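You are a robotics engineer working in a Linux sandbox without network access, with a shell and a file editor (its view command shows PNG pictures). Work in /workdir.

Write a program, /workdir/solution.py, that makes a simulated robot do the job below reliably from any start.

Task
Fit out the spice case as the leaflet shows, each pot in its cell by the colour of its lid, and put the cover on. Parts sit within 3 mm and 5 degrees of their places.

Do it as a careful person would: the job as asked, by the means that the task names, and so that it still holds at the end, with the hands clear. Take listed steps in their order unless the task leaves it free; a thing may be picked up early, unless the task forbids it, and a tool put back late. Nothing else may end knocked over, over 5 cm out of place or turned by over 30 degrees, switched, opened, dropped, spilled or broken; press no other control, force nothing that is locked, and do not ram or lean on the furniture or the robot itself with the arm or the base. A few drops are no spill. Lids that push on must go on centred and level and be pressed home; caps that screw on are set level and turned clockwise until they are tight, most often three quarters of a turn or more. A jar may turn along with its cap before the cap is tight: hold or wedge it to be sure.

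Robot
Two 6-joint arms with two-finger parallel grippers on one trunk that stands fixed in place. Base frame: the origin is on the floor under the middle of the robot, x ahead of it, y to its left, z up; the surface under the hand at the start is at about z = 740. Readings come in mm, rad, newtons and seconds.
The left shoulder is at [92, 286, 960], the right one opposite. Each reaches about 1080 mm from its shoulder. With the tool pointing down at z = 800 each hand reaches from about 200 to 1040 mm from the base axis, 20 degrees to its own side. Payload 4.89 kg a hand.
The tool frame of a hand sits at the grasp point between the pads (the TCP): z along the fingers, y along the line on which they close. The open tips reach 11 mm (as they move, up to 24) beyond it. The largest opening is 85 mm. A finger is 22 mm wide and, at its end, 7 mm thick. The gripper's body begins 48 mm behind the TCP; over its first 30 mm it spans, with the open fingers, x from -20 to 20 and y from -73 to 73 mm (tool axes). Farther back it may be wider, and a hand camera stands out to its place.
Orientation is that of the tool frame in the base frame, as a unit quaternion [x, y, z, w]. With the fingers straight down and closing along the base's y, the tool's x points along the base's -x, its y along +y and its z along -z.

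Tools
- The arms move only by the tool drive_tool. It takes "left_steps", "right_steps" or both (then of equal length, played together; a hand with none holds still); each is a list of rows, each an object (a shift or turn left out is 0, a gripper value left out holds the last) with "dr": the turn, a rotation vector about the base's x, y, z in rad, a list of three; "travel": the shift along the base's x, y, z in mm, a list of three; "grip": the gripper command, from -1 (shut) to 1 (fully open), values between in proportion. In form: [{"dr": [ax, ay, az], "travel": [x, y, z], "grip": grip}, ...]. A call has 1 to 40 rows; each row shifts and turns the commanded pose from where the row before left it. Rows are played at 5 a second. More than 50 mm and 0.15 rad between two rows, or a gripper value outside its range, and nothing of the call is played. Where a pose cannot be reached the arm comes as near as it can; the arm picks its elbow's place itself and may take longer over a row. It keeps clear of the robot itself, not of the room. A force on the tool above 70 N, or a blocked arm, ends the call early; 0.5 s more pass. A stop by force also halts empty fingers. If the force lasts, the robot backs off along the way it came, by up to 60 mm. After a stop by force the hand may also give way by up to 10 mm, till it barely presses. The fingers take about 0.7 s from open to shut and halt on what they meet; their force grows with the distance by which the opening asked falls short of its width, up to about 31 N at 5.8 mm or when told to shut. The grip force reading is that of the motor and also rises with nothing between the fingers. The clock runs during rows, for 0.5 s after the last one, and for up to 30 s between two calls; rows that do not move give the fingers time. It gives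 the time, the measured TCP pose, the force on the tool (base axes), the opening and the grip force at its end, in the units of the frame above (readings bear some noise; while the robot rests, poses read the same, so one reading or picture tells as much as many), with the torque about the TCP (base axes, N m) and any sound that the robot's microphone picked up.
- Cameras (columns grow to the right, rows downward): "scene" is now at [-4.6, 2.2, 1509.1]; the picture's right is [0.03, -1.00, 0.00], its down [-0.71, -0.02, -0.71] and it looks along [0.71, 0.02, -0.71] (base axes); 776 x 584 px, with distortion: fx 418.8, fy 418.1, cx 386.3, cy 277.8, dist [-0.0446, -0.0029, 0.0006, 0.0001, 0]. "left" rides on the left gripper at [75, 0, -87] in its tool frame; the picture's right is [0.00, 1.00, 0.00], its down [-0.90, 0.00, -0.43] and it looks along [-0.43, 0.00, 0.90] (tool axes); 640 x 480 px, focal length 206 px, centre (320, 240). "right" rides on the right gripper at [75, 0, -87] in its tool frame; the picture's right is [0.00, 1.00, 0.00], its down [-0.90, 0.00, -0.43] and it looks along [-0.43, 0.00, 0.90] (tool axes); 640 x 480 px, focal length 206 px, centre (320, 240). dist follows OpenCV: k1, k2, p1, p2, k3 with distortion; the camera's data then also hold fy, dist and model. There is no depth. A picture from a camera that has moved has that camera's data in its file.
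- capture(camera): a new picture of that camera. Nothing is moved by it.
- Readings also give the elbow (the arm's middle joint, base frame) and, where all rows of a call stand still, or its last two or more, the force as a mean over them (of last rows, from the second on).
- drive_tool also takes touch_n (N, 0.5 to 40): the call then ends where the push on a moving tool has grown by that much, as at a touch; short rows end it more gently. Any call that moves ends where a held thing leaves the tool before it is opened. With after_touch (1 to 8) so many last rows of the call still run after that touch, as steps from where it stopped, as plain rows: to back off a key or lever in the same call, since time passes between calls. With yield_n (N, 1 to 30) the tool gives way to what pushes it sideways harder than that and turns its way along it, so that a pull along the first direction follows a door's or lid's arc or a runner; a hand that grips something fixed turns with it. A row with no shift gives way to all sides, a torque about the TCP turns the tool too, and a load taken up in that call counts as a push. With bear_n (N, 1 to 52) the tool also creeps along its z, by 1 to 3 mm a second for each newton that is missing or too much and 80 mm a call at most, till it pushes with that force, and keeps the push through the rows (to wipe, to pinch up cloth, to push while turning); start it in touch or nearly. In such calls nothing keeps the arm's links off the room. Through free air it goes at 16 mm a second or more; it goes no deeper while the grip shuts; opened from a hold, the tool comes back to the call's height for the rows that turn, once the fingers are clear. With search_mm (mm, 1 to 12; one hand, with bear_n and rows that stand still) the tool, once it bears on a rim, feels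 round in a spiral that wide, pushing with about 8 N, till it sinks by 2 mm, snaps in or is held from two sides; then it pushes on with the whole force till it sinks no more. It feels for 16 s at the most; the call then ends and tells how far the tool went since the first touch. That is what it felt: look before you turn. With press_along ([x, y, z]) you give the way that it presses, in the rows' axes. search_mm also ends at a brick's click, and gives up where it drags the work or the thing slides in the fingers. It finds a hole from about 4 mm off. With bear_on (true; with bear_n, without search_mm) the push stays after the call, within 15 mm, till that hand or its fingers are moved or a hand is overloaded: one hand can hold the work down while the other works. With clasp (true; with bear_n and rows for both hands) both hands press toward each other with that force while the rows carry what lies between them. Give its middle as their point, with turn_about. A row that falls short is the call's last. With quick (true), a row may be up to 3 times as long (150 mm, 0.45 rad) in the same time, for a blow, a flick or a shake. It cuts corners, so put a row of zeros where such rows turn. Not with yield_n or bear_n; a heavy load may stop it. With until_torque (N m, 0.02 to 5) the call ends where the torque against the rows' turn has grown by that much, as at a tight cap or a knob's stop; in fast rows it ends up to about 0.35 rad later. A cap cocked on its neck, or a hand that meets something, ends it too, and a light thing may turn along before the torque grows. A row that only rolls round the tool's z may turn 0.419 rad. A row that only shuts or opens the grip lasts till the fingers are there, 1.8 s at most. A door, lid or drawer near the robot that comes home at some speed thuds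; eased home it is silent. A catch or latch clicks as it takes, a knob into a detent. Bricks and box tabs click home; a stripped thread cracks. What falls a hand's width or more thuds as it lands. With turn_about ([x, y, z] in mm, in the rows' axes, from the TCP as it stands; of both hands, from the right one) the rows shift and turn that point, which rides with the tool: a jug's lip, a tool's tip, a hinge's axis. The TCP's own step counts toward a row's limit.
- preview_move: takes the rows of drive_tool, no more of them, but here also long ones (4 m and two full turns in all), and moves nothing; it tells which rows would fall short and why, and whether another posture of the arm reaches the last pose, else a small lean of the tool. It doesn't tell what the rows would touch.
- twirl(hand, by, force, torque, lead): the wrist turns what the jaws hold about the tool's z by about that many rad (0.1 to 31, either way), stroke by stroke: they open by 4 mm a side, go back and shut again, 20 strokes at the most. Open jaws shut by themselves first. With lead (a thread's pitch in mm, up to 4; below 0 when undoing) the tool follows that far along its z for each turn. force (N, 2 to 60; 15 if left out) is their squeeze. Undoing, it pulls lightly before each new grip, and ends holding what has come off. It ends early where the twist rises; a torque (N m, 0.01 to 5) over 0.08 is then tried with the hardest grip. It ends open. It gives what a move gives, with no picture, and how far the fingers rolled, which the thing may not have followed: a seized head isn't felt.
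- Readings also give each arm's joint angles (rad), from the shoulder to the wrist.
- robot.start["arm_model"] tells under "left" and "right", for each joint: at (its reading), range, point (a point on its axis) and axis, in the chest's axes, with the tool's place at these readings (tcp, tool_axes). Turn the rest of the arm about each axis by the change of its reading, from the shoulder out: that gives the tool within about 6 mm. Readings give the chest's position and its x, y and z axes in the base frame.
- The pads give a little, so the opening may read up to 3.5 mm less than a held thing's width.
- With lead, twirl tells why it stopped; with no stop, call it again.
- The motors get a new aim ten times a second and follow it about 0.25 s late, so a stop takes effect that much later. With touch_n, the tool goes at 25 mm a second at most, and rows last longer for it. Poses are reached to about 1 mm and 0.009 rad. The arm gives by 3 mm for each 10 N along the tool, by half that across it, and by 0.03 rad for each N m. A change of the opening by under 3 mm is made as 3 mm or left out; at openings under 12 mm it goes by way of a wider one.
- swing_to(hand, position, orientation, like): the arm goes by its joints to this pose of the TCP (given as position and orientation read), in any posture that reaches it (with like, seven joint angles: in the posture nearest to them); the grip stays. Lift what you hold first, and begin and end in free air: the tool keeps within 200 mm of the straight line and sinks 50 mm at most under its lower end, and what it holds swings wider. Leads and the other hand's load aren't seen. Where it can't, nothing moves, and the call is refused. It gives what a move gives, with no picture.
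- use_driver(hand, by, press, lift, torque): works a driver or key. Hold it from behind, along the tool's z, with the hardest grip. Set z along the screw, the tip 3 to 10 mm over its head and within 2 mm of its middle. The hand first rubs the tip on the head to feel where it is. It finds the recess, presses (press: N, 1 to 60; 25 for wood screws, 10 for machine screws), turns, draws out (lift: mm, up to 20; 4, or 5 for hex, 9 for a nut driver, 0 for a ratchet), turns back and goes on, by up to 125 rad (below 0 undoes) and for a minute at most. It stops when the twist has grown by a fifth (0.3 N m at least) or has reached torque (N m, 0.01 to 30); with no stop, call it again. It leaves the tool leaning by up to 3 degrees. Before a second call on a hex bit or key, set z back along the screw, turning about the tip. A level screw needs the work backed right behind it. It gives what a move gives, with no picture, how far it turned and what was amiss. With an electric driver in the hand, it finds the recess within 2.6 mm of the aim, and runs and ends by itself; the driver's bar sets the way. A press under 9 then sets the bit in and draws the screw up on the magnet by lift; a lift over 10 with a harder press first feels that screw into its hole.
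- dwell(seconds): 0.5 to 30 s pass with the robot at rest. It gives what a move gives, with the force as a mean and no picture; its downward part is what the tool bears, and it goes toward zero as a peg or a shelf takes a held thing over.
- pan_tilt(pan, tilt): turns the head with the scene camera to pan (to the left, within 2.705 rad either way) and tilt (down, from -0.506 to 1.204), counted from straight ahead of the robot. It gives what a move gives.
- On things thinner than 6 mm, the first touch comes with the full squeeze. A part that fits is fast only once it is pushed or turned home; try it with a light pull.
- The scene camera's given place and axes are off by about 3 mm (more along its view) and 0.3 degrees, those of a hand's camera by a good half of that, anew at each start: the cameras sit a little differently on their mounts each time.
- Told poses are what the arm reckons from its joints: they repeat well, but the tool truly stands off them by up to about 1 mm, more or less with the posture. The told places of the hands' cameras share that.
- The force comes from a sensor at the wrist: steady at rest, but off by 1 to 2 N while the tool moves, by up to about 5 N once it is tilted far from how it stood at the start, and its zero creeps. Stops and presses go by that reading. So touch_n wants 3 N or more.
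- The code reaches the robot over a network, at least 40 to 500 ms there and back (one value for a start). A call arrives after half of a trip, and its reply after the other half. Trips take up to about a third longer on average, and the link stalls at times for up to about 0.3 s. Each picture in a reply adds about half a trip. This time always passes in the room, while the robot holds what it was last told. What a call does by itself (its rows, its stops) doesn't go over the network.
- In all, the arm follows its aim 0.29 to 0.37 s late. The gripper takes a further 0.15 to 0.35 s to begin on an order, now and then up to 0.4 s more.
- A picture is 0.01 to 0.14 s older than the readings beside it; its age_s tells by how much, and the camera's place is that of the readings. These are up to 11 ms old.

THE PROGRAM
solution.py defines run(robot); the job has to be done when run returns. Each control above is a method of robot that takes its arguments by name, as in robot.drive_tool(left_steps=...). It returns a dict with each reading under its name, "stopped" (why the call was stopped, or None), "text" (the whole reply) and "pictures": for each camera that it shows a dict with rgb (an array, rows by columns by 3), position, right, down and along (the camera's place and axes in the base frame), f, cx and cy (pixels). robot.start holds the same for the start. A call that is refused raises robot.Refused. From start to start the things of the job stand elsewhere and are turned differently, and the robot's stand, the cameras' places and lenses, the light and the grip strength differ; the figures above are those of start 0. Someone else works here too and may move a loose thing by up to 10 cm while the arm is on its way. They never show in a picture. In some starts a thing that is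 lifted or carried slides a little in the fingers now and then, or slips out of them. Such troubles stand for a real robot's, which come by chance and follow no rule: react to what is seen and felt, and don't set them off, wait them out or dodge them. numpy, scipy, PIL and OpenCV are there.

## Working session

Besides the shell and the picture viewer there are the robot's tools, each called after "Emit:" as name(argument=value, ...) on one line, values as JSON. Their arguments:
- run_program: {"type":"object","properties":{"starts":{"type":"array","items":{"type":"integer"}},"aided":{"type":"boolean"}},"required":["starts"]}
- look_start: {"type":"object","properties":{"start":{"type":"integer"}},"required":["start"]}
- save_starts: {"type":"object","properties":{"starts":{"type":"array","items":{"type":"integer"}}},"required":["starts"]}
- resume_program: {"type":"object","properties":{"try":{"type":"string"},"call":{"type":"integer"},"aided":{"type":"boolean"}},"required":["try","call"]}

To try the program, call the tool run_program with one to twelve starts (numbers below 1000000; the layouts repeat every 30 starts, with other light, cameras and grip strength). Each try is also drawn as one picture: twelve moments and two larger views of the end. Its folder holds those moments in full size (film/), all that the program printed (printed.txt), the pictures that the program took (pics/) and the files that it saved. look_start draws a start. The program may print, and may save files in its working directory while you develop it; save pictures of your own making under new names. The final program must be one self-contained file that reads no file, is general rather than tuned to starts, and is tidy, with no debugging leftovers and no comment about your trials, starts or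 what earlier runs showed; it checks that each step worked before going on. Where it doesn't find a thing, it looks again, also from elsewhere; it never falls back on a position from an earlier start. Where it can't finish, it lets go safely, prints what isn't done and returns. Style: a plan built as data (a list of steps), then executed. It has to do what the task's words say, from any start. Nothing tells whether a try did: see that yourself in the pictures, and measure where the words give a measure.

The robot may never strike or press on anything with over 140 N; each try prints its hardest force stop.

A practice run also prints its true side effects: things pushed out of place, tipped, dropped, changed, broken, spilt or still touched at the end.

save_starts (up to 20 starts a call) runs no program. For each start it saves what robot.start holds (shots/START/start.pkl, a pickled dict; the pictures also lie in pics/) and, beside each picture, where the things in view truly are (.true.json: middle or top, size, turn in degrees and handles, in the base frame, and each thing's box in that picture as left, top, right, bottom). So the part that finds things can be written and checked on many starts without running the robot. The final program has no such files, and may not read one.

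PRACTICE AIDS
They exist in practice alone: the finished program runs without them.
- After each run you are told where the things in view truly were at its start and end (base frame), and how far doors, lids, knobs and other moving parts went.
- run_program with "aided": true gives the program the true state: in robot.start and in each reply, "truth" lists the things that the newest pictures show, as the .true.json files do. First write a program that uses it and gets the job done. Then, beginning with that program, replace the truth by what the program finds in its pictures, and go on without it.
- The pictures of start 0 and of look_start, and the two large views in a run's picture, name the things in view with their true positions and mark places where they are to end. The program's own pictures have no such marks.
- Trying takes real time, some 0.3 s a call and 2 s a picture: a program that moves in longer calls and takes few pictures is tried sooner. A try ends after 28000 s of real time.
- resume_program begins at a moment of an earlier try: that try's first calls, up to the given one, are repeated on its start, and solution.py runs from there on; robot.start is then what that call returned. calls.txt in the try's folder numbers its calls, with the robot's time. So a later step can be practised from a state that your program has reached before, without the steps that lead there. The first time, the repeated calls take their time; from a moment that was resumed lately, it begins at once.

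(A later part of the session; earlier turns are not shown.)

```bash
cd /workdir && cat src/1_parts.py
```

```text
"""Fit out the spice case: dividers, pots by lid colour, vanilla tube, cover.

Every part has a small solid model.  Parts are found by matching that model in the pictures,
and are measured again in the hand, together with the case, before they are felt into place.
Lengths are in mm, angles in degrees, poses are 4 x 4 matrices in the base frame.
"""
from contextlib import suppress
from copy import copy
from dataclasses import dataclass
from functools import cache
from itertools import cycle, dropwhile, islice, product

import cv2
import numpy as np
from numpy.linalg import inv, norm
from scipy.spatial.transform import Rotation


# ---------------------------------------------------------------- geometry

def pose(x=0.0, y=0.0, z=0.0, yaw=0.0, pitch=0.0, roll=0.0):
    matrix = np.eye(4)
    matrix[:3, :3] = Rotation.from_euler("ZYX", [yaw, pitch, roll], degrees=True).as_matrix()
    matrix[:3, 3] = x, y, z
    return matrix


def apply(matrix, points):
    return np.asarray(points, float) @ matrix[:3, :3].T + matrix[:3, 3]


def shifted(matrix, x=0.0, y=0.0, z=0.0):
    moved = matrix.copy()
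    moved[:3, 3] += x, y, z
    return moved


def nudge(step, pivot=(0, 0, 0)):
    """The motion given by three shifts and a rotation vector (rad) about a pivot."""
    matrix = np.eye(4)
    matrix[:3, :3] = Rotation.from_rotvec(step[3:6]).as_matrix()
    matrix[:3, 3] = step[:3] + np.asarray(pivot) - matrix[:3, :3] @ pivot
    return matrix


def turned(matrix, pivot, yaw=0.0, pitch=0.0, roll=0.0):
    """A pose turned about its own axes through a pivot."""
    return matrix @ pose(*pivot, yaw, pitch, roll) @ pose(*np.negative(pivot))


def wrap(angle, period=360.0):
    return (angle + period / 2) % period - period / 2


def yaw_of(matrix):
    return np.degrees(np.arctan2(matrix[1, 0], matrix[0, 0]))


def slant_of(matrix):
    return np.degrees(np.arccos(np.clip(matrix[2, 2], -1, 1)))


def turn_between(start, end):
    return Rotation.from_matrix(end[:3, :3] @ start[:3, :3].T).as_rotvec()


def apart(one, other):
    """The level distance between two poses."""
    return norm(one[:2, 3] - other[:2, 3])


def unit(vectors):
    return vectors / np.maximum(norm(vectors, axis=-1, keepdims=True), 1e-9)


def ramp(value, low, high):
    return np.clip((value - low) / (high - low), 0, 1)


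def square_grid(centre, half, step):
    line = np.arange(-int(half / step), int(half / step) + 1) * step
    return np.dstack(np.meshgrid(line + centre[0], line + centre[1]))


class Solid:
    """A box or, with an axis, the cylinder inscribed in that box."""

    def __init__(self, x, y, z, axis=None):
        low, high = np.sort(np.array([x, y, z], float)).T
        self.middle, self.half, self.axis = (low + high) / 2, (high - low) / 2, axis
        self.across = [i for i in range(3) if i != axis]

    def entry(self, eye, rays, grow=0.0):
        """The multiple of each ray at which it enters the solid; infinite where it misses."""
        start, half = eye - self.middle, self.half + grow
        rays = np.where(np.abs(rays) < 1e-9, 1e-9, rays)
        first, second = (-half - start) / rays, (half - start) / rays
        near, far = np.minimum(first, second).max(1), np.maximum(first, second).min(1)
        if self.axis is not None:
            origin, flat, radius = start[self.across], rays[:, self.across], half[self.across[0]]
            a, b = (flat ** 2).sum(1), flat @ origin
            root = np.sqrt(np.maximum(b * b - a * (origin @ origin - radius ** 2), 0))
            near, far = np.maximum(near, (-b - root) / a), np.minimum(far, (-b + root) / a)
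        return np.where((near < far) & (far > 0), near, np.inf)

    def distance(self, points):
        """How far points lie outside the solid; negative inside."""
        beyond = np.abs(points - self.middle) - self.half
        if self.axis is not None:
            radial = norm((points - self.middle)[..., self.across], axis=-1)
            beyond = np.stack([radial - self.half[self.across[0]], beyond[..., self.axis]], -1)
        return norm(np.maximum(beyond, 0), axis=-1) + np.minimum(beyond.max(-1), 0)

    def line(self, offset, along, outward, spacing, least=3):
        """Rows of point, tangent and outward direction along a straight edge."""
        count, tangent = max(least, int(2 * self.half[along] / spacing)), np.eye(3)[along]
        steps = np.linspace(-1, 1, count + 2)[1:-1, None] * self.half[along]
        points = self.middle + offset + steps * tangent
        return np.hstack(np.broadcast_arrays(points, tangent, outward))

    def box_edges(self, eye, up, shape):
        """The edges that show from the eye.  Sides seen at a grazing angle mirror the table."""
        axes = np.eye(3)
        for (i, j), a, b in product(((0, 1), (0, 2), (1, 2)), (-1, 1), (-1, 1)):
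            faces = np.array([a * axes[i], b * axes[j]])
            offset = faces.sum(0) * self.half
            sight = faces @ (eye - self.middle - offset)
            if not shape.top_only and sight.max() > 0:
                rows = self.line(offset, 3 - i - j, faces.sum(0), shape.spacing)
                showing = unit(eye - rows[:, :3]) @ faces.T - shape.gloss * (1 - faces @ up)
                yield rows[(showing.max(1) > 0.25) & (showing.min(1) < 0)]
            elif shape.top_only and faces[1, 2] > 0 and sight[1] > 0:
                yield self.line(offset, 3 - i - j, faces[0], shape.spacing, 12 if sight[0] < 0 else 3)

    def cylinder_edges(self, eye, shape):
        """The rims and flanks that show from the eye."""
        axes = np.eye(3)
        (u, v), radius = axes[self.across], self.half[self.across[0]]
        angles = np.arange(0, 2 * np.pi, shape.spacing / radius)[:, None]
        radial = np.cos(angles) * u + np.sin(angles) * v
        sight = (eye - self.middle)[self.across]
        for cap in (axes[self.axis], -axes[self.axis]):
            points, outward = self.middle + cap * self.half + radius * radial, cap + radial
            keep = ((eye - points) @ cap > 0) != (((eye - points) * radial).sum(1) > 0)
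            if shape.top_only:
                facing, outward = radial[:, self.across] @ unit(sight), outward - radial
                keep = keep & (np.abs(facing) > 0.6) if cap @ self.middle > 0 else facing > 0.6
            yield np.hstack([points, np.cross(cap, radial), outward])[keep]
        for side in (-1, 1) if norm(sight) > 1.5 * radius else ():
            angle = np.arctan2(sight[1], sight[0]) + side * np.arccos(radius / norm(sight))
            outward = np.cos(angle) * u + np.sin(angle) * v
            yield self.line(radius * outward, self.axis, outward, shape.spacing)

    def edges(self, eye, up, shape):
        boxy = self.axis is None
        return self.box_edges(eye, up, shape) if boxy else self.cylinder_edges(eye, shape)


def block(length, width, z, x=0.0, y=0.0):
    return Solid((x - length / 2, x + length / 2), (y - width / 2, y + width / 2), z)


def disc(radius, z):
    return Solid((-radius, radius), (-radius, radius), z, axis=2)


def roller(x, radius):
    return Solid(x, (-radius, radius), (0, 2 * radius), axis=0)


def walls(length, width, thickness, z):
    return [wall for side in (-0.5, 0.5) for wall in (
        block(length, thickness, z, y=side * (width - thickness)),
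        block(thickness, width, z, x=side * (length - thickness)))]


def between_slots(half, slots, width=9.0):
    """The stretches of a board of this half length that its slots leave standing."""
    ends = [-half] + [at + side * width for at in sorted(slots) for side in (-0.5, 0.5)] + [half]
    return list(zip(ends[::2], ends[1::2]))


# ---------------------------------------------------------------- colours
# All of these take pictures whose channels are divided by those of the table top.

def redness(rgb):
    return (rgb[..., 0] - rgb[..., 1]) / (rgb[..., 0] + 0.15)


def dark_wood(rgb):
    return ramp(redness(rgb), 0.08, 0.18) * ramp(rgb[..., 0], 1.1, 0.85)


def light_wood(rgb):
    yellowish = ramp(rgb[..., 2] - rgb[..., 1], 0.12, 0.04)
    brown = ramp(redness(rgb), 0.07, 0.15) * ramp(redness(rgb), 0.46, 0.38)
    return brown * yellowish * ramp(rgb[..., 0], 0.7, 1.45)


def tints(rgb):
    return rgb[..., ::2] / (rgb[..., 1:2] + 1e-3) - 1


def lit_table(rgb):
    return (np.abs(tints(rgb)).max(-1) < 0.052) & (rgb[..., 1] > 0.47)


def bare_table(rgb):
    """The table top, also in the shade, where it is a deeper green."""
    deeper = -tints(rgb).min(-1) - 0.35 * ramp(rgb[..., 1], 1.0, 0.5)
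    return (ramp(tints(rgb).max(-1), 0.09, 0.05) * ramp(deeper, 0.14, 0.07)
            * ramp(rgb[..., 1], 0.2, 0.3))


def silver(rgb):
    return ramp(tints(rgb).min(-1), 0.02, 0.08) * ramp(rgb[..., 1], 0.55, 0.9)


def vanilla(rgb):
    return ramp(rgb[..., 1], 0.9, 0.55) * ramp(rgb[..., 2] - rgb[..., 1], -0.06, 0.02)


def dark_tone(rgb):
    return rgb[..., 0] - 2 * rgb[..., 1]


def light_tone(rgb):
    return 2 * rgb[..., 0] - 1.2 * rgb[..., 1] - 0.4 * rgb[..., 2]


def silver_tone(rgb):
    return 2 * rgb[..., 2] + 0.3 * rgb[..., 0] - 2.15 * rgb[..., 1]


def cap_tone(rgb):
    return (silver_tone(rgb) + rgb[..., 2]) / 2


def behind_glass(rgb):
    return ramp(dark_tone(rgb), -1.2, -0.6)


LID_COLOURS = {
    "red": (1.13, 0.30, 0.25), "orange": (1.45, 0.75, 0.36), "yellow": (1.47, 1.15, 0.32),
    "green": (0.45, 0.79, 0.50), "teal": (0.37, 0.81, 0.97), "blue": (0.28, 0.52, 1.13),
    "purple": (0.66, 0.40, 0.98), "pink": (1.45, 0.86, 1.18), "brown": (0.74, 0.46, 0.33),
    "black": (0.27, 0.25, 0.30), "grey": (0.83, 0.77, 0.93), "white": (1.45, 1.30, 1.50),
}


def lid_mismatch(rgb, colour, shade=0.1):
    """How unlike a lid's colour a pixel is, in standard deviations; shade and glare count little."""
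    mean = np.array(LID_COLOURS[colour])
    spread = ((0.04 + 0.1 * mean.std()) ** 2 * np.eye(3) + shade ** 2 * np.outer(mean, mean)
              + 0.08 ** 2)
    whiten = np.linalg.cholesky(inv(spread))
    return norm((rgb - mean.astype(np.float32)) @ whiten.astype(np.float32), axis=-1)


# ---------------------------------------------------------------- the parts
# A part's frame lies in the middle of its foot, with x along its length and z up.

TABLE = 740.0
FLOOR, RIM, LINER = 8.0, 36.0, 44.0           # heights of the case's floor, outer wall and liner
LONG_SLOTS, SHORT_SLOTS = (47.5, -5.5, -58.5), (-53.0, 0.0, 53.0)
CELL_ROWS, CELL_COLUMNS = (74.0, 21.0, -32.0), (-79.5, -26.5, 26.5, 79.5)
TUBE_ROW, CRADLE = -79.5, 39.0
RACK, REST = 18.0, 12.0                       # how high racks and rest hold dividers and tube


@dataclass(eq=False)
class Patch:
    """An area that stands out from its surroundings, seen in a level plane at some height."""
    likeness: object
    solids: list
    height: float


@dataclass(eq=False)
class Shape:
    kind: str
    solids: list                # what is opaque and in the way
    outline: list               # the solids whose edges are measured
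    tone: object                # falls on crossing those edges outward
    patches: list               # what it is first found by
    period: float               # the turn after which it looks the same; 0 if it is round
    top_only: bool = False
    spacing: float = 3.0
    levels: tuple = (0,)        # the heights over the table at which it may wait
    glass: tuple = ()           # solids that are in the way but hide nothing
    weight: float = 1.0         # makes up for being hard to see, or easy to imagine
    gloss: float = 0.0          # how readily its upright sides mirror the table
    stray: "Stray" = None       # the same part after a fall

    @property
    def extent(self):
        """Half its length and half its width."""
        return np.max([np.abs(solid.middle) + solid.half for solid in self.solids], 0)[:2]

    @property
    def footprint(self):
        """Points that fill its ground plan, just over its foot."""
        plan = square_grid((0, 0), self.extent[0], 4).reshape(-1, 2)
        gap = np.min([solid.distance(np.insert(plan, 2, solid.middle[2], 1))
                      for solid in self.solids], 0)
        return np.insert(plan[gap <= 0], 2, 4, 1)


@dataclass(eq=False)
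class Stray(Shape):
    """The shape of a part that may lie anyhow, in the frame that it has when it lies flat."""
    standing: np.ndarray = None     # the frame of the upright part
    pivot: tuple = ()               # the middle of what it is found by
    attitudes: tuple = ((),)        # the turns about that in which it is tried
    likenesses: tuple = ((),)       # the turns about that which leave it the same


ROLLS = tuple((0, 0, roll) for roll in range(0, 360, 2))


def case_shape():
    outer = walls(228, 217, 8, (0, RIM))
    liner = [block(212, 4, (0, LINER), y=-98.5)]
    liner += [Solid(x, (96.5, 100.5), (0, LINER)) for x in between_slots(106, SHORT_SLOTS)]
    liner += [Solid((102 * side, 106 * side), y, (0, LINER))
              for side in (-1, 1) for y in between_slots(100.5, LONG_SLOTS)]
    solids = outer + liner + [block(228, 217, (0, FLOOR))]
    patches = [Patch(dark_wood, solids, RIM), Patch(dark_wood, outer + liner, RIM)]
    return Shape("case", solids, outer + liner, dark_tone, patches, 180)


def flat_divider_shape(upper, lower):
    """A divider on its face, its top edge toward y, made of these stretches of either half."""
    solids = [Solid(x, (0, 18), (0, 8)) for x in upper] + [Solid(x, (-18, 0), (0, 8)) for x in lower]
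    face = Patch(light_wood, [block(2 * np.max(upper), 32, (0, 8))], 4)
    return Stray("flat divider", solids, solids, light_tone, [face], 180, gloss=0.45,
                 standing=pose(0, -18, 4, roll=-90), pivot=(0, 0, 4), attitudes=ROLLS[::15],
                 likenesses=((), (0, 180)))


def long_divider_shape():
    stretches = between_slots(105.4, SHORT_SLOTS, 10.6)
    teeth = [Solid(x, (-4, 4), (0, 36)) for x in stretches]
    return Shape("long divider", teeth + [block(211, 8, (0, 18))], teeth, light_tone,
                 [Patch(light_wood, teeth, 36)], 180, top_only=True, spacing=2, levels=(RACK, 0),
                 stray=flat_divider_shape(stretches, [(-105.4, 105.4)]))


def short_divider_shape():
    board = [block(162.5, 8, (0, 36))]
    solids = [block(162.5, 8, (18, 36)), Solid((-72.75, 81.25), (-4, 4), (0, 36))]
    return Shape("short divider", solids, board, light_tone, [Patch(light_wood, board, 36)], 180,
                 top_only=True, spacing=2, levels=(RACK, 0),
                 stray=flat_divider_shape([(-81.25, 81.25)], between_slots(77, (-26.5, 26.5), 10.6)))


def pot_shape(colour):
    def likeness(rgb):
        return ramp(lid_mismatch(rgb, colour), 3.5, 1.5)

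    def tone(rgb):
        return -0.08 * lid_mismatch(rgb, colour, 0.2)

    blot = Patch(likeness, [Solid((4.5, 42.5), (-19, 19), (0, 42), axis=2)], 21)
    attitudes = ((0, -90), (0, 90), *product(range(0, 360, 30), (-60, -30, 0, 30, 60)))
    lying = Stray("lying pot", [roller((-33, 33), 21)], [roller((14, 33), 21)], tone, [blot], 0,
                  spacing=1.5, standing=pose(-33, 0, 21, pitch=90), pivot=(23.5, 0, 21),
                  attitudes=attitudes, likenesses=ROLLS)
    lid = [disc(20.8, (46, 65.6))]
    return Shape("pot", lid + [disc(20.4, (0, 46))], lid, tone, [Patch(likeness, lid, 65)], 0,
                 spacing=1.5, stray=lying)


def pot_foot_shape():
    foot = [disc(20.5, (1, 6))]
    return Shape("pot foot", foot + [disc(20.4, (1, 46))], foot, silver_tone, [], 0, spacing=1)


def tube_shape():
    caps = [roller((-95.5, -79.5), 12), roller((79.5, 95.5), 12)]
    patches = [Patch(silver, caps, 12), Patch(vanilla, [roller((-78, 78), 10)], 12)]
    looks = "tube", [roller((-95.5, 95.5), 12)], caps, cap_tone, patches, 180, True, 1
    stray = Stray(*looks, standing=pose(), pivot=(0, 0, 12), likenesses=ROLLS,
                  attitudes=tuple(product([0], range(-30, 31, 6))))
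    return Shape(*looks, levels=(REST, 0), weight=1.5, stray=stray)


def cover_shape():
    frame, knob = walls(222, 211, 4, (0, 12)), [disc(13.6, (57, 73.5))]
    patches = [Patch(behind_glass, frame, 6), Patch(dark_wood, knob, 70)]
    looks = "cover", frame + knob + [disc(9, (48, 57))], frame + knob, dark_tone, patches, 180
    glass, slopes = (block(222, 211, (0, 48)),), (-24, -12, 0, 12, 24)
    stray = Stray(*looks, glass=glass, standing=pose(), pivot=(0, 0, 65),
                  attitudes=tuple(product((0, 90), slopes, slopes)))
    return Shape(*looks, glass=glass, stray=stray)


@dataclass(eq=False)
class Thing:
    name: str
    shape: Shape
    pose: np.ndarray = None     # None while its place is not known
    fitted: bool = False        # it sits in the case
    inspected: bool = False     # it is known how high it lies, and which way round
    misses: tuple = ()          # the poses in which a hand has just failed to grip it
    last_seen: np.ndarray = None

    @property
    def is_stray(self):
        return isinstance(self.shape, Stray)

    @property
    def spine(self):
        """Points along the middles of its solids."""
        return apply(self.pose, [solid.middle + k * solid.half * (1, 0, 0)
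                                 for solid in self.shape.solids for k in (-0.7, 0, 0.7)])

    def lose(self):
        if self.pose is not None:
            self.last_seen, self.pose = self.pose, None

    def as_stray(self, roll=0):
        """An upright thing in the shape that it has after a fall, maybe rolled over."""
        stray = self.shape.stray
        return Thing(self.name, stray, turned(self.pose @ inv(stray.standing), stray.pivot, roll=roll))

    def move_to(self, place, riders=()):
        for rider in riders:
            rider.pose = place @ inv(self.pose) @ rider.pose
        self.pose = place

    def entry(self, eye, rays, grow=0.0, solids=None):
        local, rays = apply(inv(self.pose), eye), rays @ self.pose[:3, :3]
        return np.min([solid.entry(local, rays, grow) for solid in solids or self.shape.solids], 0)

    def distance(self, points):
        local = apply(inv(self.pose), points)
        return np.min([solid.distance(local) for solid in (*self.shape.solids, *self.shape.glass)], 0)

    def covers(self, points, margin=0.0):
        """Whether points lie within its ground plan."""
        local = np.abs(apply(inv(self.pose), points))[..., :2]
        return (local < self.shape.extent + margin).all(-1)
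```

```bash
cd /workdir && cat src/2_vision.py src/3_arm.py
```

```text
# ---------------------------------------------------------------- seeing

# How far a pose may give in a fit: mm along, then rad about, the thing's own axes.
ON_TABLE = (30, 30, 0.5, 1e-4, 1e-4, 0.2)
ANYHOW = (20, 20, 20, 0.3, 0.3, 0.3)
MOUNT_PLAY = (1.5, 1.5, 2.5, 0.003, 0.003, 0.003)

# The right half of the gripper in its own camera's picture, at openings of 8 and 85 mm.
GRIPPER_SHUT = np.array([(0, 368), (14, 368), (12, 305), (5, 290), (5, 248), (26, 248), (42, 290),
                         (84, 294), (300, 440), (300, 480), (0, 480)])
GRIPPER_OPEN = np.array([(0, 364), (76, 364), (84, 335), (66, 290), (68, 260), (96, 260),
                         (146, 316), (208, 322), (320, 440), (320, 480), (0, 480)])


class View:
    """A picture, evened out by the colour of the table, with the camera that took it."""

    def __init__(self, picture, table, mount, opening=None):
        self.told = np.eye(4)
        self.told[:3] = np.array([picture[k] for k in ("right", "down", "along", "position")]).T
        self.mount = mount
        self.focal = np.array([picture["f"], picture.get("fy", picture["f"])])
        self.centre = np.array([picture["cx"], picture["cy"]])
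        self.distortion = picture.get("dist")
        rgb = np.asarray(picture["rgb"], np.float32)
        self.clear = np.ones(rgb.shape[:2], np.float32)
        if opening is not None:
            share = (opening - 8) / 77
            half = GRIPPER_SHUT + (GRIPPER_OPEN - GRIPPER_SHUT) * (share, share ** 3)
            for side in (-1, 1):
                cv2.fillPoly(self.clear, [np.int32(half * (side, 1) + (self.centre[0], 0))], 0)
        self.rgb = rgb / self.table_colour(rgb, table)

    def table_colour(self, rgb, table):
        rows, columns = (5 * index for index in np.nonzero(self.clear[::5, ::5]))
        flat = (np.column_stack([columns, rows]) - self.centre) / self.focal
        rays = np.column_stack([flat, np.ones(len(flat))]) @ self.camera[:3, :3].T
        spots = self.eye + rays * (TABLE - self.eye[2]) / np.minimum(rays[:, 2:], -1e-3)
        pixels = rgb[rows, columns] + 1
        green = 1 - (pixels[:, 0] + pixels[:, 2]) / (2 * pixels[:, 1])
        bare = (table.covers(spots) & (green > 0.06) & (green < 0.26)
                & (pixels[:, 1] > 70) & (pixels[:, 0] < 1.08 * pixels[:, 1]))
        return np.median(pixels[bare] if bare.sum() > 50 else pixels, 0)

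    @property
    def camera(self):
        return self.told @ nudge(self.mount)

    @property
    def eye(self):
        return self.camera[:3, 3]

    def project(self, points):
        local = apply(inv(self.camera), points)
        flat = np.clip(local[..., :2] / np.maximum(local[..., 2:], 1e-3), -1.8, 1.8)
        if self.distortion is not None:
            k1, k2, p1, p2, k3 = self.distortion
            r2 = np.minimum((flat ** 2).sum(-1, keepdims=True), 2.0)
            skew = 2 * (flat @ np.array([p2, p1]))[..., None]
            flat = flat * (1 + k1 * r2 + k2 * r2 ** 2 + k3 * r2 ** 3 + skew) + r2 * (p2, p1)
        return flat * self.focal + self.centre

    @staticmethod
    def sample(image, pixels):
        return cv2.remap(image, np.float32(pixels), None, cv2.INTER_LINEAR)

    def shows(self, points):
        return self.sample(self.clear, self.project(points)[None])[0] > 0.99

    def colours(self, points):
        return self.sample(self.rgb, self.project(points)[None])[0]

    def without(self, things):
        """The same view, blind to where some things are."""
        view = copy(self)
        view.clear = self.clear.copy()
        corners = np.array(list(product((-1, 1), repeat=3)))
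        for thing in things:
            for solid in thing.shape.solids:
                pixels = self.project(apply(thing.pose, solid.middle + corners * (solid.half + 1)))
                cv2.fillConvexPoly(view.clear, cv2.convexHull(np.int32(pixels.round())), 0)
        return view

    def level(self, grid, z):
        """The picture thrown onto a level plane, and where that plane is in sight."""
        pixels = self.project(np.dstack([grid, np.full(grid.shape[:2], z)]))
        return self.sample(self.rgb, pixels), np.float32(self.sample(self.clear, pixels) > 0.99)


def stencils(patch, half, step):
    """Masks of a patch and of a band round it."""
    grid = square_grid((0, 0), half, step)
    gap = np.min([solid.distance(np.dstack([grid, np.full(grid.shape[:2], solid.middle[2])]))
                  for solid in patch.solids], 0)
    return np.float32(ramp(gap, step / 2, -step / 2)), np.float32((gap > 1) & (gap < 8))


def search(views, shape, z, centre, radius, yaws=None, step=1.5, count=1, others=()):
    """The poses at height z near a centre where a shape's patches stand out best, with scores."""
    half = 10 + norm(shape.extent)
    grid = square_grid(centre, radius + half, step)
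    layers = []
    for patch in shape.patches:
        planes = [view.level(grid, z + patch.height) for view in views]
        layers.append((sum(np.float32(patch.likeness(rgb)) * seen for rgb, seen in planes),
                       sum(seen for _, seen in planes), stencils(patch, half, step)))
    margin, enough = int(half / step), 0.7 if len(views) == 1 else 2.0
    inner = grid[margin:-margin, margin:-margin]
    best, best_yaw = np.full(inner.shape[:2], -1.0), np.zeros(inner.shape[:2])
    for yaw in np.arange(0, shape.period or 1, max(2, 250 // half)) if yaws is None else yaws:
        turn, score = cv2.getRotationMatrix2D((margin, margin), -float(yaw), 1), 0
        for likeness, seen, masks in layers:
            for sign, mask in zip((1, -1), masks):
                mask = cv2.warpAffine(mask, turn, mask.shape) / mask.sum()
                share = np.maximum(cv2.matchTemplate(seen, mask, cv2.TM_CCORR), enough)
                score = score + sign * cv2.matchTemplate(likeness, mask, cv2.TM_CCORR) / share
        best_yaw[score > best] = yaw
        best = np.maximum(best, score)
    best[norm(inner - np.asarray(centre)[:2], axis=-1) > radius] = -1
    found = []
    while len(found) < count and best.max() > -1:
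        peak = np.unravel_index(best.argmax(), best.shape)
        place = pose(*inner[peak], z, best_yaw[peak])
        if not any(other.covers(place[:3, 3], 10) for other in others):
            found.append((best[peak] / len(layers), place))
        local = np.abs((inner - inner[peak]) @ place[:2, :2])
        best[(local[..., 0] < 0.7 * half) & (local[..., 1] < 20)] = -1
    return found


def visible_edges(view, thing, others):
    """Points on a thing's outline that the camera can see, with their tangents and normals."""
    shape, eye, turn = thing.shape, view.eye, thing.pose[:3, :3].T
    local_eye, up = apply(inv(thing.pose), eye), thing.pose[2, :3]
    runs = [run for solid in shape.outline for run in solid.edges(local_eye, up, shape)]
    rows = np.vstack(runs + [np.empty((0, 9))])
    points, tangents = apply(thing.pose, rows[:, :3]), rows[:, 3:6] @ turn
    if not len(points):
        return points, points, points
    rays = points - eye
    normals = unit(np.cross(rays, tangents))
    normals *= np.sign((normals * (rows[:, 6:] @ turn)).sum(1))[:, None]
    beside = rays + normals * norm(rays, axis=1, keepdims=True) / view.focal[0]
    keep = view.shows(points) & view.shows(points + 4 * (beside - rays))
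    keep &= thing.entry(eye, rays, -0.3) > 1
    if shape.gloss:
        keep &= thing.distance(points + 2 * rows[:, 6:] @ turn) > 2.5
    elif not shape.top_only:
        for ray in (0.8 * rays + 0.2 * beside, 2 * beside - rays):
            keep &= np.isinf(thing.entry(eye, ray, solids=shape.outline))
        if shape.kind == "case":
            keep &= np.isinf(thing.entry(eye, beside))
    for other in others:
        if other is not thing and other.pose is not None and keep.any():
            keep[keep] = other.entry(eye, rays[keep], 1.5) > 0.98
    return points[keep], tangents[keep], normals[keep]


def measure_edges(view, thing, others, reach):
    """For each outline point: the pixels that a mm of its motion makes across the edge, the
    pixels by which the pictured edge lies outside it, and how distinct that edge is."""
    points, tangents, normals = visible_edges(view, thing, others)
    if not len(points):
        return points, points, np.zeros(0), np.zeros(0)
    pixels = view.project(points)
    along = unit(view.project(points + 0.1 * tangents) - pixels)
    across = along[:, ::-1] * (1, -1)
    gain = ((view.project(points + 0.1 * normals) - pixels) * across).sum(1) / 0.1
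    across *= np.sign(gain)[:, None]
    steps = np.arange(-reach - 1.5, reach + 1.6, 0.5)
    lines = pixels[:, None] + steps[:, None] * across[:, None]
    rgb = np.mean([view.sample(view.rgb, lines + k * along[:, None]) for k in (-1, 0, 1)], 0)
    tone = thing.shape.tone(rgb)
    fall = (tone[:, :-4] + tone[:, 1:-3] - tone[:, 3:-1] - tone[:, 4:]) / 2
    before, here, after, steps = fall[:, :-2], fall[:, 1:-1], fall[:, 2:], steps[3:-3]
    peaks = np.where((here >= before) & (here > after), np.maximum(here, 0), 0)
    pick = np.arange(len(points)), (peaks * np.exp(-0.7 * (steps / reach) ** 2)).argmax(1)
    bend = np.minimum((before + after - 2 * here)[pick], -1e-6)
    offsets = steps[pick[1]] + 0.5 * np.clip((before - after)[pick] / (2 * bend), -0.5, 0.5)
    return points, normals * np.abs(gain)[:, None], offsets, ramp(peaks[pick], 0.03, 0.1)


def motion_rows(frame, pivot, points, gains):
    """How edges move in the picture with shifts along, and turns about, a frame's axes."""
    levers = np.cross(points - apply(frame, pivot), gains)
    return np.hstack([gains @ frame[:3, :3], levers @ frame[:3, :3]])


def fit(views, thing, others=(), play=ON_TABLE, reaches=(5, 3, 2, 2), pivot=(0, 0, 0),
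        riders=(), calibrate=False):
    """Move a thing, and what rides on it, till the outlines lie on the pictured edges; with
    calibrate, the views' mount moves too.  Returns the share of outline that is borne out."""
    start, mount = thing.pose, views[0].mount
    state = np.concatenate([np.zeros(6), mount, [0]])     # pose, mount, widening by blur
    spread = np.concatenate([play, MOUNT_PLAY, [0.15]])
    free = np.array([True] * 6 + [calibrate] * 6 + [True])
    support = 0.0
    for reach in reaches:
        rows, offsets, distinct = [], [], []
        for view, member in product(views, (thing, *riders)):
            points, gains, offset, weight = measure_edges(view, member, others, reach)
            rows.append(np.hstack([motion_rows(thing.pose, pivot, points, gains),
                                   -motion_rows(view.camera, (0, 0, 0), points, gains),
                                   np.ones((len(points), 1))]))
            offsets.append(offset)
            distinct.append(weight)
        rows = (np.vstack(rows) * spread)[:, free]
        offsets, distinct = np.concatenate(offsets), np.concatenate(distinct)
        if len(offsets) < 20:
            return 0.0
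        misses = offsets
        for scale in (reach, reach / 2, reach / 4, reach / 4):
            weighted = rows.T * (0.7 * distinct / (1 + (misses / scale) ** 2))
            step = np.linalg.solve(weighted @ rows + np.eye(free.sum()),
                                   weighted @ offsets - (state / spread)[free])
            misses = offsets - rows @ step
        state[free] += step * spread[free]
        thing.move_to(start @ nudge(state[:6], pivot), riders)
        mount[:] = state[6:12]
        support = np.mean(distinct * (np.abs(misses) < 1.0))
    return support


def table_top(centre, length, width, yaw):
    shape = Shape("table", [block(length, width, (-20, 0))], [], None, [], 180)
    return Thing("table", shape, pose(centre[0], centre[1], TABLE, yaw))


def find_table(view, centre):
    grid = square_grid(centre, 900, 5)
    rgb, seen = view.level(grid, TABLE)
    bare = np.uint8(lit_table(cv2.blur(rgb, (3, 3))) * seen)
    bare = cv2.morphologyEx(bare, cv2.MORPH_OPEN, np.ones((4, 4), np.uint8))
    labels = cv2.connectedComponents(bare)[1]
    middle = labels[(np.abs(grid - centre) < (120, 450)).all(-1)]
    spots = grid[np.isin(labels, middle[middle > 0])]
    if len(spots) < 2000:
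        return None
    middle, (length, width), yaw = cv2.minAreaRect(np.float32(spots))
    return table_top(middle, length, width, yaw)


def slot_darkness(views, case_pose):
    """How much darker the liner is where this pose of the case has its slots."""
    slots = [((x, 96.5), (0, -1)) for x in SHORT_SLOTS]
    slots += [((102 * side, y), (-side, 0)) for y in LONG_SLOTS for side in (-1, 1)]
    votes = []
    for view, ((x, y), (nx, ny)), z in product(views, slots, (20, 26, 32)):
        sight = unit(apply(inv(case_pose), view.eye) - (x, y, z))
        points = apply(case_pose, [(x + k * ny, y + k * nx, z) for k in (-2, 0, 2, -9, -7, 7, 9)])
        if sight @ (nx, ny, 0) > 0.3 and sight[2] > 0.3 and view.shows(points).all():
            shade = np.log(view.colours(points)[:, 0] + 0.05)
            votes.append(min(shade[3:5].mean(), shade[5:].mean()) - shade[:3].mean())
    return np.mean(votes) if votes else 0.0


def evidence(views, divider, rivals, others):
    """Positive if the views show a divider's cut-outs where the first of two rival guesses has
    them, negative if where the second has."""
    half = divider.shape.extent[0]
    points = apply(divider.pose, list(product(np.arange(-half, half), (-4, 4), range(1, 36))))
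    total = 0.0
    for view in views:
        rays, wood = points - view.eye, []
        for cut, whole in (rivals, rivals[::-1]):
            telling = (view.shows(points) & np.isinf(cut.entry(view.eye, rays, 1))
                       & np.isfinite(whole.entry(view.eye, rays, -1)))
            for other in others:
                if other is not divider and telling.any():
                    hidden = other.entry(view.eye, rays[telling], 1, other.shape.outline)
                    telling[telling] = np.isinf(hidden)
            if telling.sum() >= 8:
                wood.append(np.mean(redness(view.colours(points[telling])) > 0.1))
        total += wood[1] - wood[0] if len(wood) == 2 else 0
    return total


def overlap(one, other):
    """Whether two things would have to share their room."""
    gap = min(one.distance(other.spine).min(), other.distance(one.spine).min())
    if one.is_stray or other.is_stray:
        return gap < -1
    return gap < (8 if one.shape.tone is other.shape.tone else 2.5)


def best_first(pairs):
    return sorted(pairs, key=lambda pair: -pair[0])


def sightings(views, shape, centre, radius, count, others, step, reach, yaws=None, levels=None):
    """Upright things of a shape that the views bear out near a centre, each with its merit."""
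    found, shunned = [], others if radius > 50 else ()
    for z in levels or [TABLE + level for level in shape.levels]:
        for score, place in search(views, shape, z, centre, radius, yaws, step, count, shunned):
            if score > 0.12:
                thing = Thing(shape.kind, shape, place)
                support = fit(views, thing, others, ON_TABLE, (reach, 3, 2, 2))
                if support > 0.3:
                    found.append((shape.weight * score * support, thing))
    return best_first(found)


def agreement(views, thing, others):
    """How much more a thing's colour shows where it should than just beside that."""
    shape, inside, beside = thing.shape, [np.zeros(40)], [np.zeros(1)]
    size = max(norm(np.abs(solid.middle - shape.pivot) + solid.half) for solid in shape.outline)
    grid = square_grid((0, 0), 1.2 * size + 8, 2 + size / 100).reshape(-1, 2)
    for view in views:
        eye = view.eye
        points = apply(thing.pose, shape.pivot) + grid @ view.camera[:3, :2].T
        points = points[view.shows(points)]
        rays = points[np.isfinite(thing.entry(eye, points - eye, 7, shape.outline))] - eye
        if len(rays):
            front = np.min([other.entry(eye, rays, -1) for other in (thing, *others)], 0)
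            shown = thing.entry(eye, rays, solids=shape.outline) < front
            likeness = shape.patches[0].likeness(view.colours(eye + rays))
            inside.append(likeness[shown])
            beside.append(likeness[~shown])
    return np.concatenate(inside).mean() - np.concatenate(beside).mean()


def stray_sightings(views, shape, centre, radius, count, others, step, reach):
    """Things of a shape, at any height and slope, that the views bear out near a centre."""
    places, found = [], []
    for score, place in best_first(pair for z in range(0, 120, 12) for pair in search(
            views, shape, TABLE + z, centre, radius, None, step, count)):
        if score > 0.1 and all(norm((place - other)[:3, 3]) > 15 * step for other in places):
            places.append(place)
    for place in places[:count]:
        near = [other for other in others if other.covers(place[:3, 3], shape.extent[0] + 50)]
        guesses = [Thing(shape.kind, shape, turned(place, shape.pivot, *turn))
                   for turn in shape.attitudes]
        for _, thing in best_first((agreement(views, guess, near), guess) for guess in guesses)[:6]:
            support = fit(views, thing, near, ANYHOW, (2 * reach, reach, reach, 3, 2, 2), shape.pivot)
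            thing.pose = max((turned(thing.pose, shape.pivot, *turn) for turn in shape.likenesses),
                             key=lambda like: like[2, 2])
            odds = 1 + 0.1 * min((thing.pose @ shape.standing)[2, 2], 0)     # seldom upside down
            found.append((odds * support * agreement(views, thing, near), thing))
    return best_first(found)
# ---------------------------------------------------------------- moving
# A hand's frame is its tool frame turned upright: z points back up the fingers, x away from the
# camera, and the fingers close along y.

UPRIGHT = np.diag([-1.0, 1.0, -1.0, 1.0])
FAST, STEADY, SLOW, CREEP = 45, 22, 12, 3     # mm a row
CLEAR = TABLE + 96                            # whatever is carried passes above this
HOVER = TABLE + 125                           # the empty hand travels above this


class Trouble(Exception):
    """Something went wrong that a fresh look and another try may mend."""


def fingertip(opening):
    """How far the fingers reach beyond the grasp point."""
    return np.interp(opening, (24, 40, 60, 85), (24, 22.5, 19, 11))


def tip_points(opening):
    return list(product((-11, 0, 11), (-opening / 2 - 5, opening / 2 + 5), [2 - fingertip(opening)]))


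def hand_points(opening):
    """Points on the outside of fingers, knuckles, body and camera."""
    tip, inner = -fingertip(opening), opening / 2
    profile = [(0, 0), (7, 0), (0, 15), (9, 15), (0, 37), (14, 37), (33, 45)]
    points = [(x, side * (inner + y), tip + z)
              for (y, z), x, side in product(profile, (-11, 0, 11), (-1, 1))]
    points += product((-20, 20), (-70, -35, 0, 35, 70), (48, 63, 78))
    points += product((-42, 42), (-30, 0, 30), (80, 100, 120))
    return np.array(points + list(product((-95, -55), (-22, 0, 22), (75, 105))))


class Arm:
    def __init__(self, robot, side, readings):
        self.robot, self.side, self.readings = robot, side, readings
        model = robot.start["arm_model"][side]
        joints, across = np.array(model["point"]), np.array(model["axis"][1])
        flat = joints - np.outer(joints @ across, across)
        self.shoulder = joints[0] + robot.start["chest position"]
        self.offset = (model["tcp"] - joints[0]) @ across
        self.length = norm(flat[3] - flat[1]) + norm(flat[4] - flat[3])
        self.wrist = (joints[6] - joints[5]) @ model["axis"][5]
        self.tool = (model["tcp"] - joints[5]) @ model["tool_axes"][2]
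        self.home = pose(330, self.shoulder[1] * 1.2, TABLE + 260)
        self.hand = self.read_hand()
        self.aim = self.hand                  # the pose that the arm was last told
        self.camera_poses = []                # its camera's, in the hand's frame
        self.mount = np.zeros(6)              # how its camera truly sits, against what is told
        self.held = None                      # the thing in the fingers
        self.first_grip = self.grip = None    # its pose in the hand when it was taken, and now

    def read_hand(self):
        tool = pose(*self.readings[self.side + "_position"])
        tool[:3, :3] = Rotation.from_quat(self.readings[self.side + "_orientation"]).as_matrix()
        return tool @ UPRIGHT

    def note_camera(self, camera):
        """Take the hand's pose from that of its camera, which is told more finely."""
        self.camera_poses.append(inv(self.read_hand()) @ camera)
        self.hand = camera @ inv(np.mean(self.camera_poses, 0))

    def hold(self, thing, place):
        """Note that a thing is in the fingers, and where it is."""
        self.held, thing.pose, thing.fitted = thing, place, False
        self.first_grip = self.grip = inv(self.hand) @ place

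    @property
    def opening(self):
        return self.readings[self.side + "_grip_width"]

    @property
    def force(self):
        return np.array(self.readings[self.side + "_wrist_force"])

    @property
    def moment(self):
        return np.array(self.readings[self.side + "_moment"])

    def posture(self, hand):
        """The heading of the arm, the length that it has to spare, and the twist of its wrist."""
        x, y, z = hand[:3, 3] + self.tool * hand[:3, 2] - self.shoulder
        out = np.sqrt(max(x * x + y * y - self.offset ** 2, 1.0))
        heading = np.arctan2(y, x) - np.arctan2(self.offset, out)
        ahead = np.array([np.cos(heading), np.sin(heading), 0])
        link = unit(np.cross((-ahead[1], ahead[0], 0), hand[:3, 2]))
        spare = self.length - norm(out * ahead + (0, 0, z) - abs(self.wrist) * link)
        twist = np.arctan2(-link @ hand[:3, 1], link @ hand[:3, 0])
        return np.degrees(heading), spare, np.degrees(twist)

    def reaches(self, hand, margin=6.0):
        _, spare, twist = self.posture(hand)
        return margin < spare < self.length - 160 and abs(twist) < 155

    def within_reach(self, hand, margin=2.0):
        """The pose, drawn toward the shoulder as far as is needed to reach it."""
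        for _ in range(8):
            lack = margin - self.posture(hand)[1]
            if lack > 0:
                hand = shifted(hand, *lack * unit(self.shoulder[:2] - hand[:2, 3]))
        return hand

    def path(self, start, end, pace):
        """Poses along a straight move that turns the wrist the way its joint allows."""
        def numbers(hand):
            yaw, pitch, roll = Rotation.from_matrix(hand[:3, :3]).as_euler("ZYX", degrees=True)
            heading = self.posture(hand)[0]
            return np.array([*hand[:3, 3], heading + wrap(yaw - heading), pitch, roll])

        first, last = numbers(start), numbers(end)
        count = int(max(norm((last - first)[:3]) / pace, norm((last - first)[3:]) / 7)) + 1
        return [self.within_reach(pose(*row)) for row in np.linspace(first, last, count + 1)[1:]]

    def drive(self, rows, **options):
        try:
            reply = self.robot.drive_tool(**{self.side + "_steps": rows}, **options)
        except self.robot.Refused as refusal:
            raise Trouble(f"the {self.side} arm refused a move: {refusal}") from refusal
        self.readings.update(reply)
        self.hand = self.read_hand()
        if self.held:
            self.held.pose = self.hand @ self.grip
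            if self.opening < 3 or "left the" in (reply["stopped"] or ""):
                lost, self.held, self.aim = self.held, None, self.hand
                lost.lose()
                raise Trouble(f"the {lost.name} slipped out of the fingers")
        return reply["stopped"]

    def move(self, *waypoints, pace=FAST, opening=None, touch=None, settle=0, **options):
        """Go through the waypoints.  With touch (N), return whether a touch ended the move."""
        poses = [self.aim]
        for waypoint in waypoints:
            poses += self.path(poses[-1], waypoint, pace)
        poses += poses[-1:] * settle
        rows = [{"travel": (end - start)[:3, 3].tolist(), "dr": turn_between(start, end).tolist()}
                for start, end in zip(poses, poses[1:])]
        if opening is not None:
            rows[0]["grip"] = opening / 42.5 - 1
        if touch:
            options["touch_n"] = touch
        stopped = None
        while rows and not stopped:
            stopped = self.drive(rows[:40], **options)
            del rows[:40]
        self.aim = self.stopping_place(poses) if stopped else poses[-1]
        astray = norm((self.hand - self.aim)[:3, 3])
        touched = bool(stopped and touch and "as was asked" in stopped)
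        if astray > 4 and not touched:
            self.aim = self.hand
        if (stopped or astray > 8) and not touched:
            raise Trouble(stopped or f"the {self.side} arm fell short of its aim")
        return touched

    def stopping_place(self, poses):
        """The pose on a path that lies nearest to the hand."""
        here, nearest = self.hand, []
        for start, end in zip(poses, poses[1:]):
            step = np.concatenate([(end - start)[:3, 3], 100 * turn_between(start, end)])
            gone = np.concatenate([(here - start)[:3, 3], 100 * turn_between(start, here)])
            step *= np.clip(gone @ step / max(step @ step, 1e-9), 0, 1)
            place = nudge(step / (1, 1, 1, 100, 100, 100), start[:3, 3]) @ start
            nearest.append((norm(gone - step), place))
        return min(nearest, key=lambda pair: pair[0])[1]

    def set_opening(self, opening):
        self.drive([{"grip": min(opening, 85) / 42.5 - 1}])

    def grasp(self, hand, width):
        """Ease the open fingers to a pose, and shut them on something of a width."""
        opening = self.opening
        if self.move(hand, pace=5, touch=5):
            raise Trouble("the fingers met something on their way")
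        self.set_opening(0)
        if abs(self.opening - width) > 3.6:
            self.set_opening(max(opening, self.opening + 8))
            raise Trouble("the fingers did not get hold of it")

    def travel(self, target, opening=None):
        """Take the empty hand to a pose, over everything on the table."""
        if self.aim[2, 3] < HOVER - 15:
            self.move(shifted(self.aim, z=HOVER - self.aim[2, 3]), pace=STEADY)
        self.move(self.within_reach(target), opening=opening, settle=2)

    def park(self):
        if norm((self.aim - self.home)[:3, 3]) > 20:
            self.travel(self.home)
```

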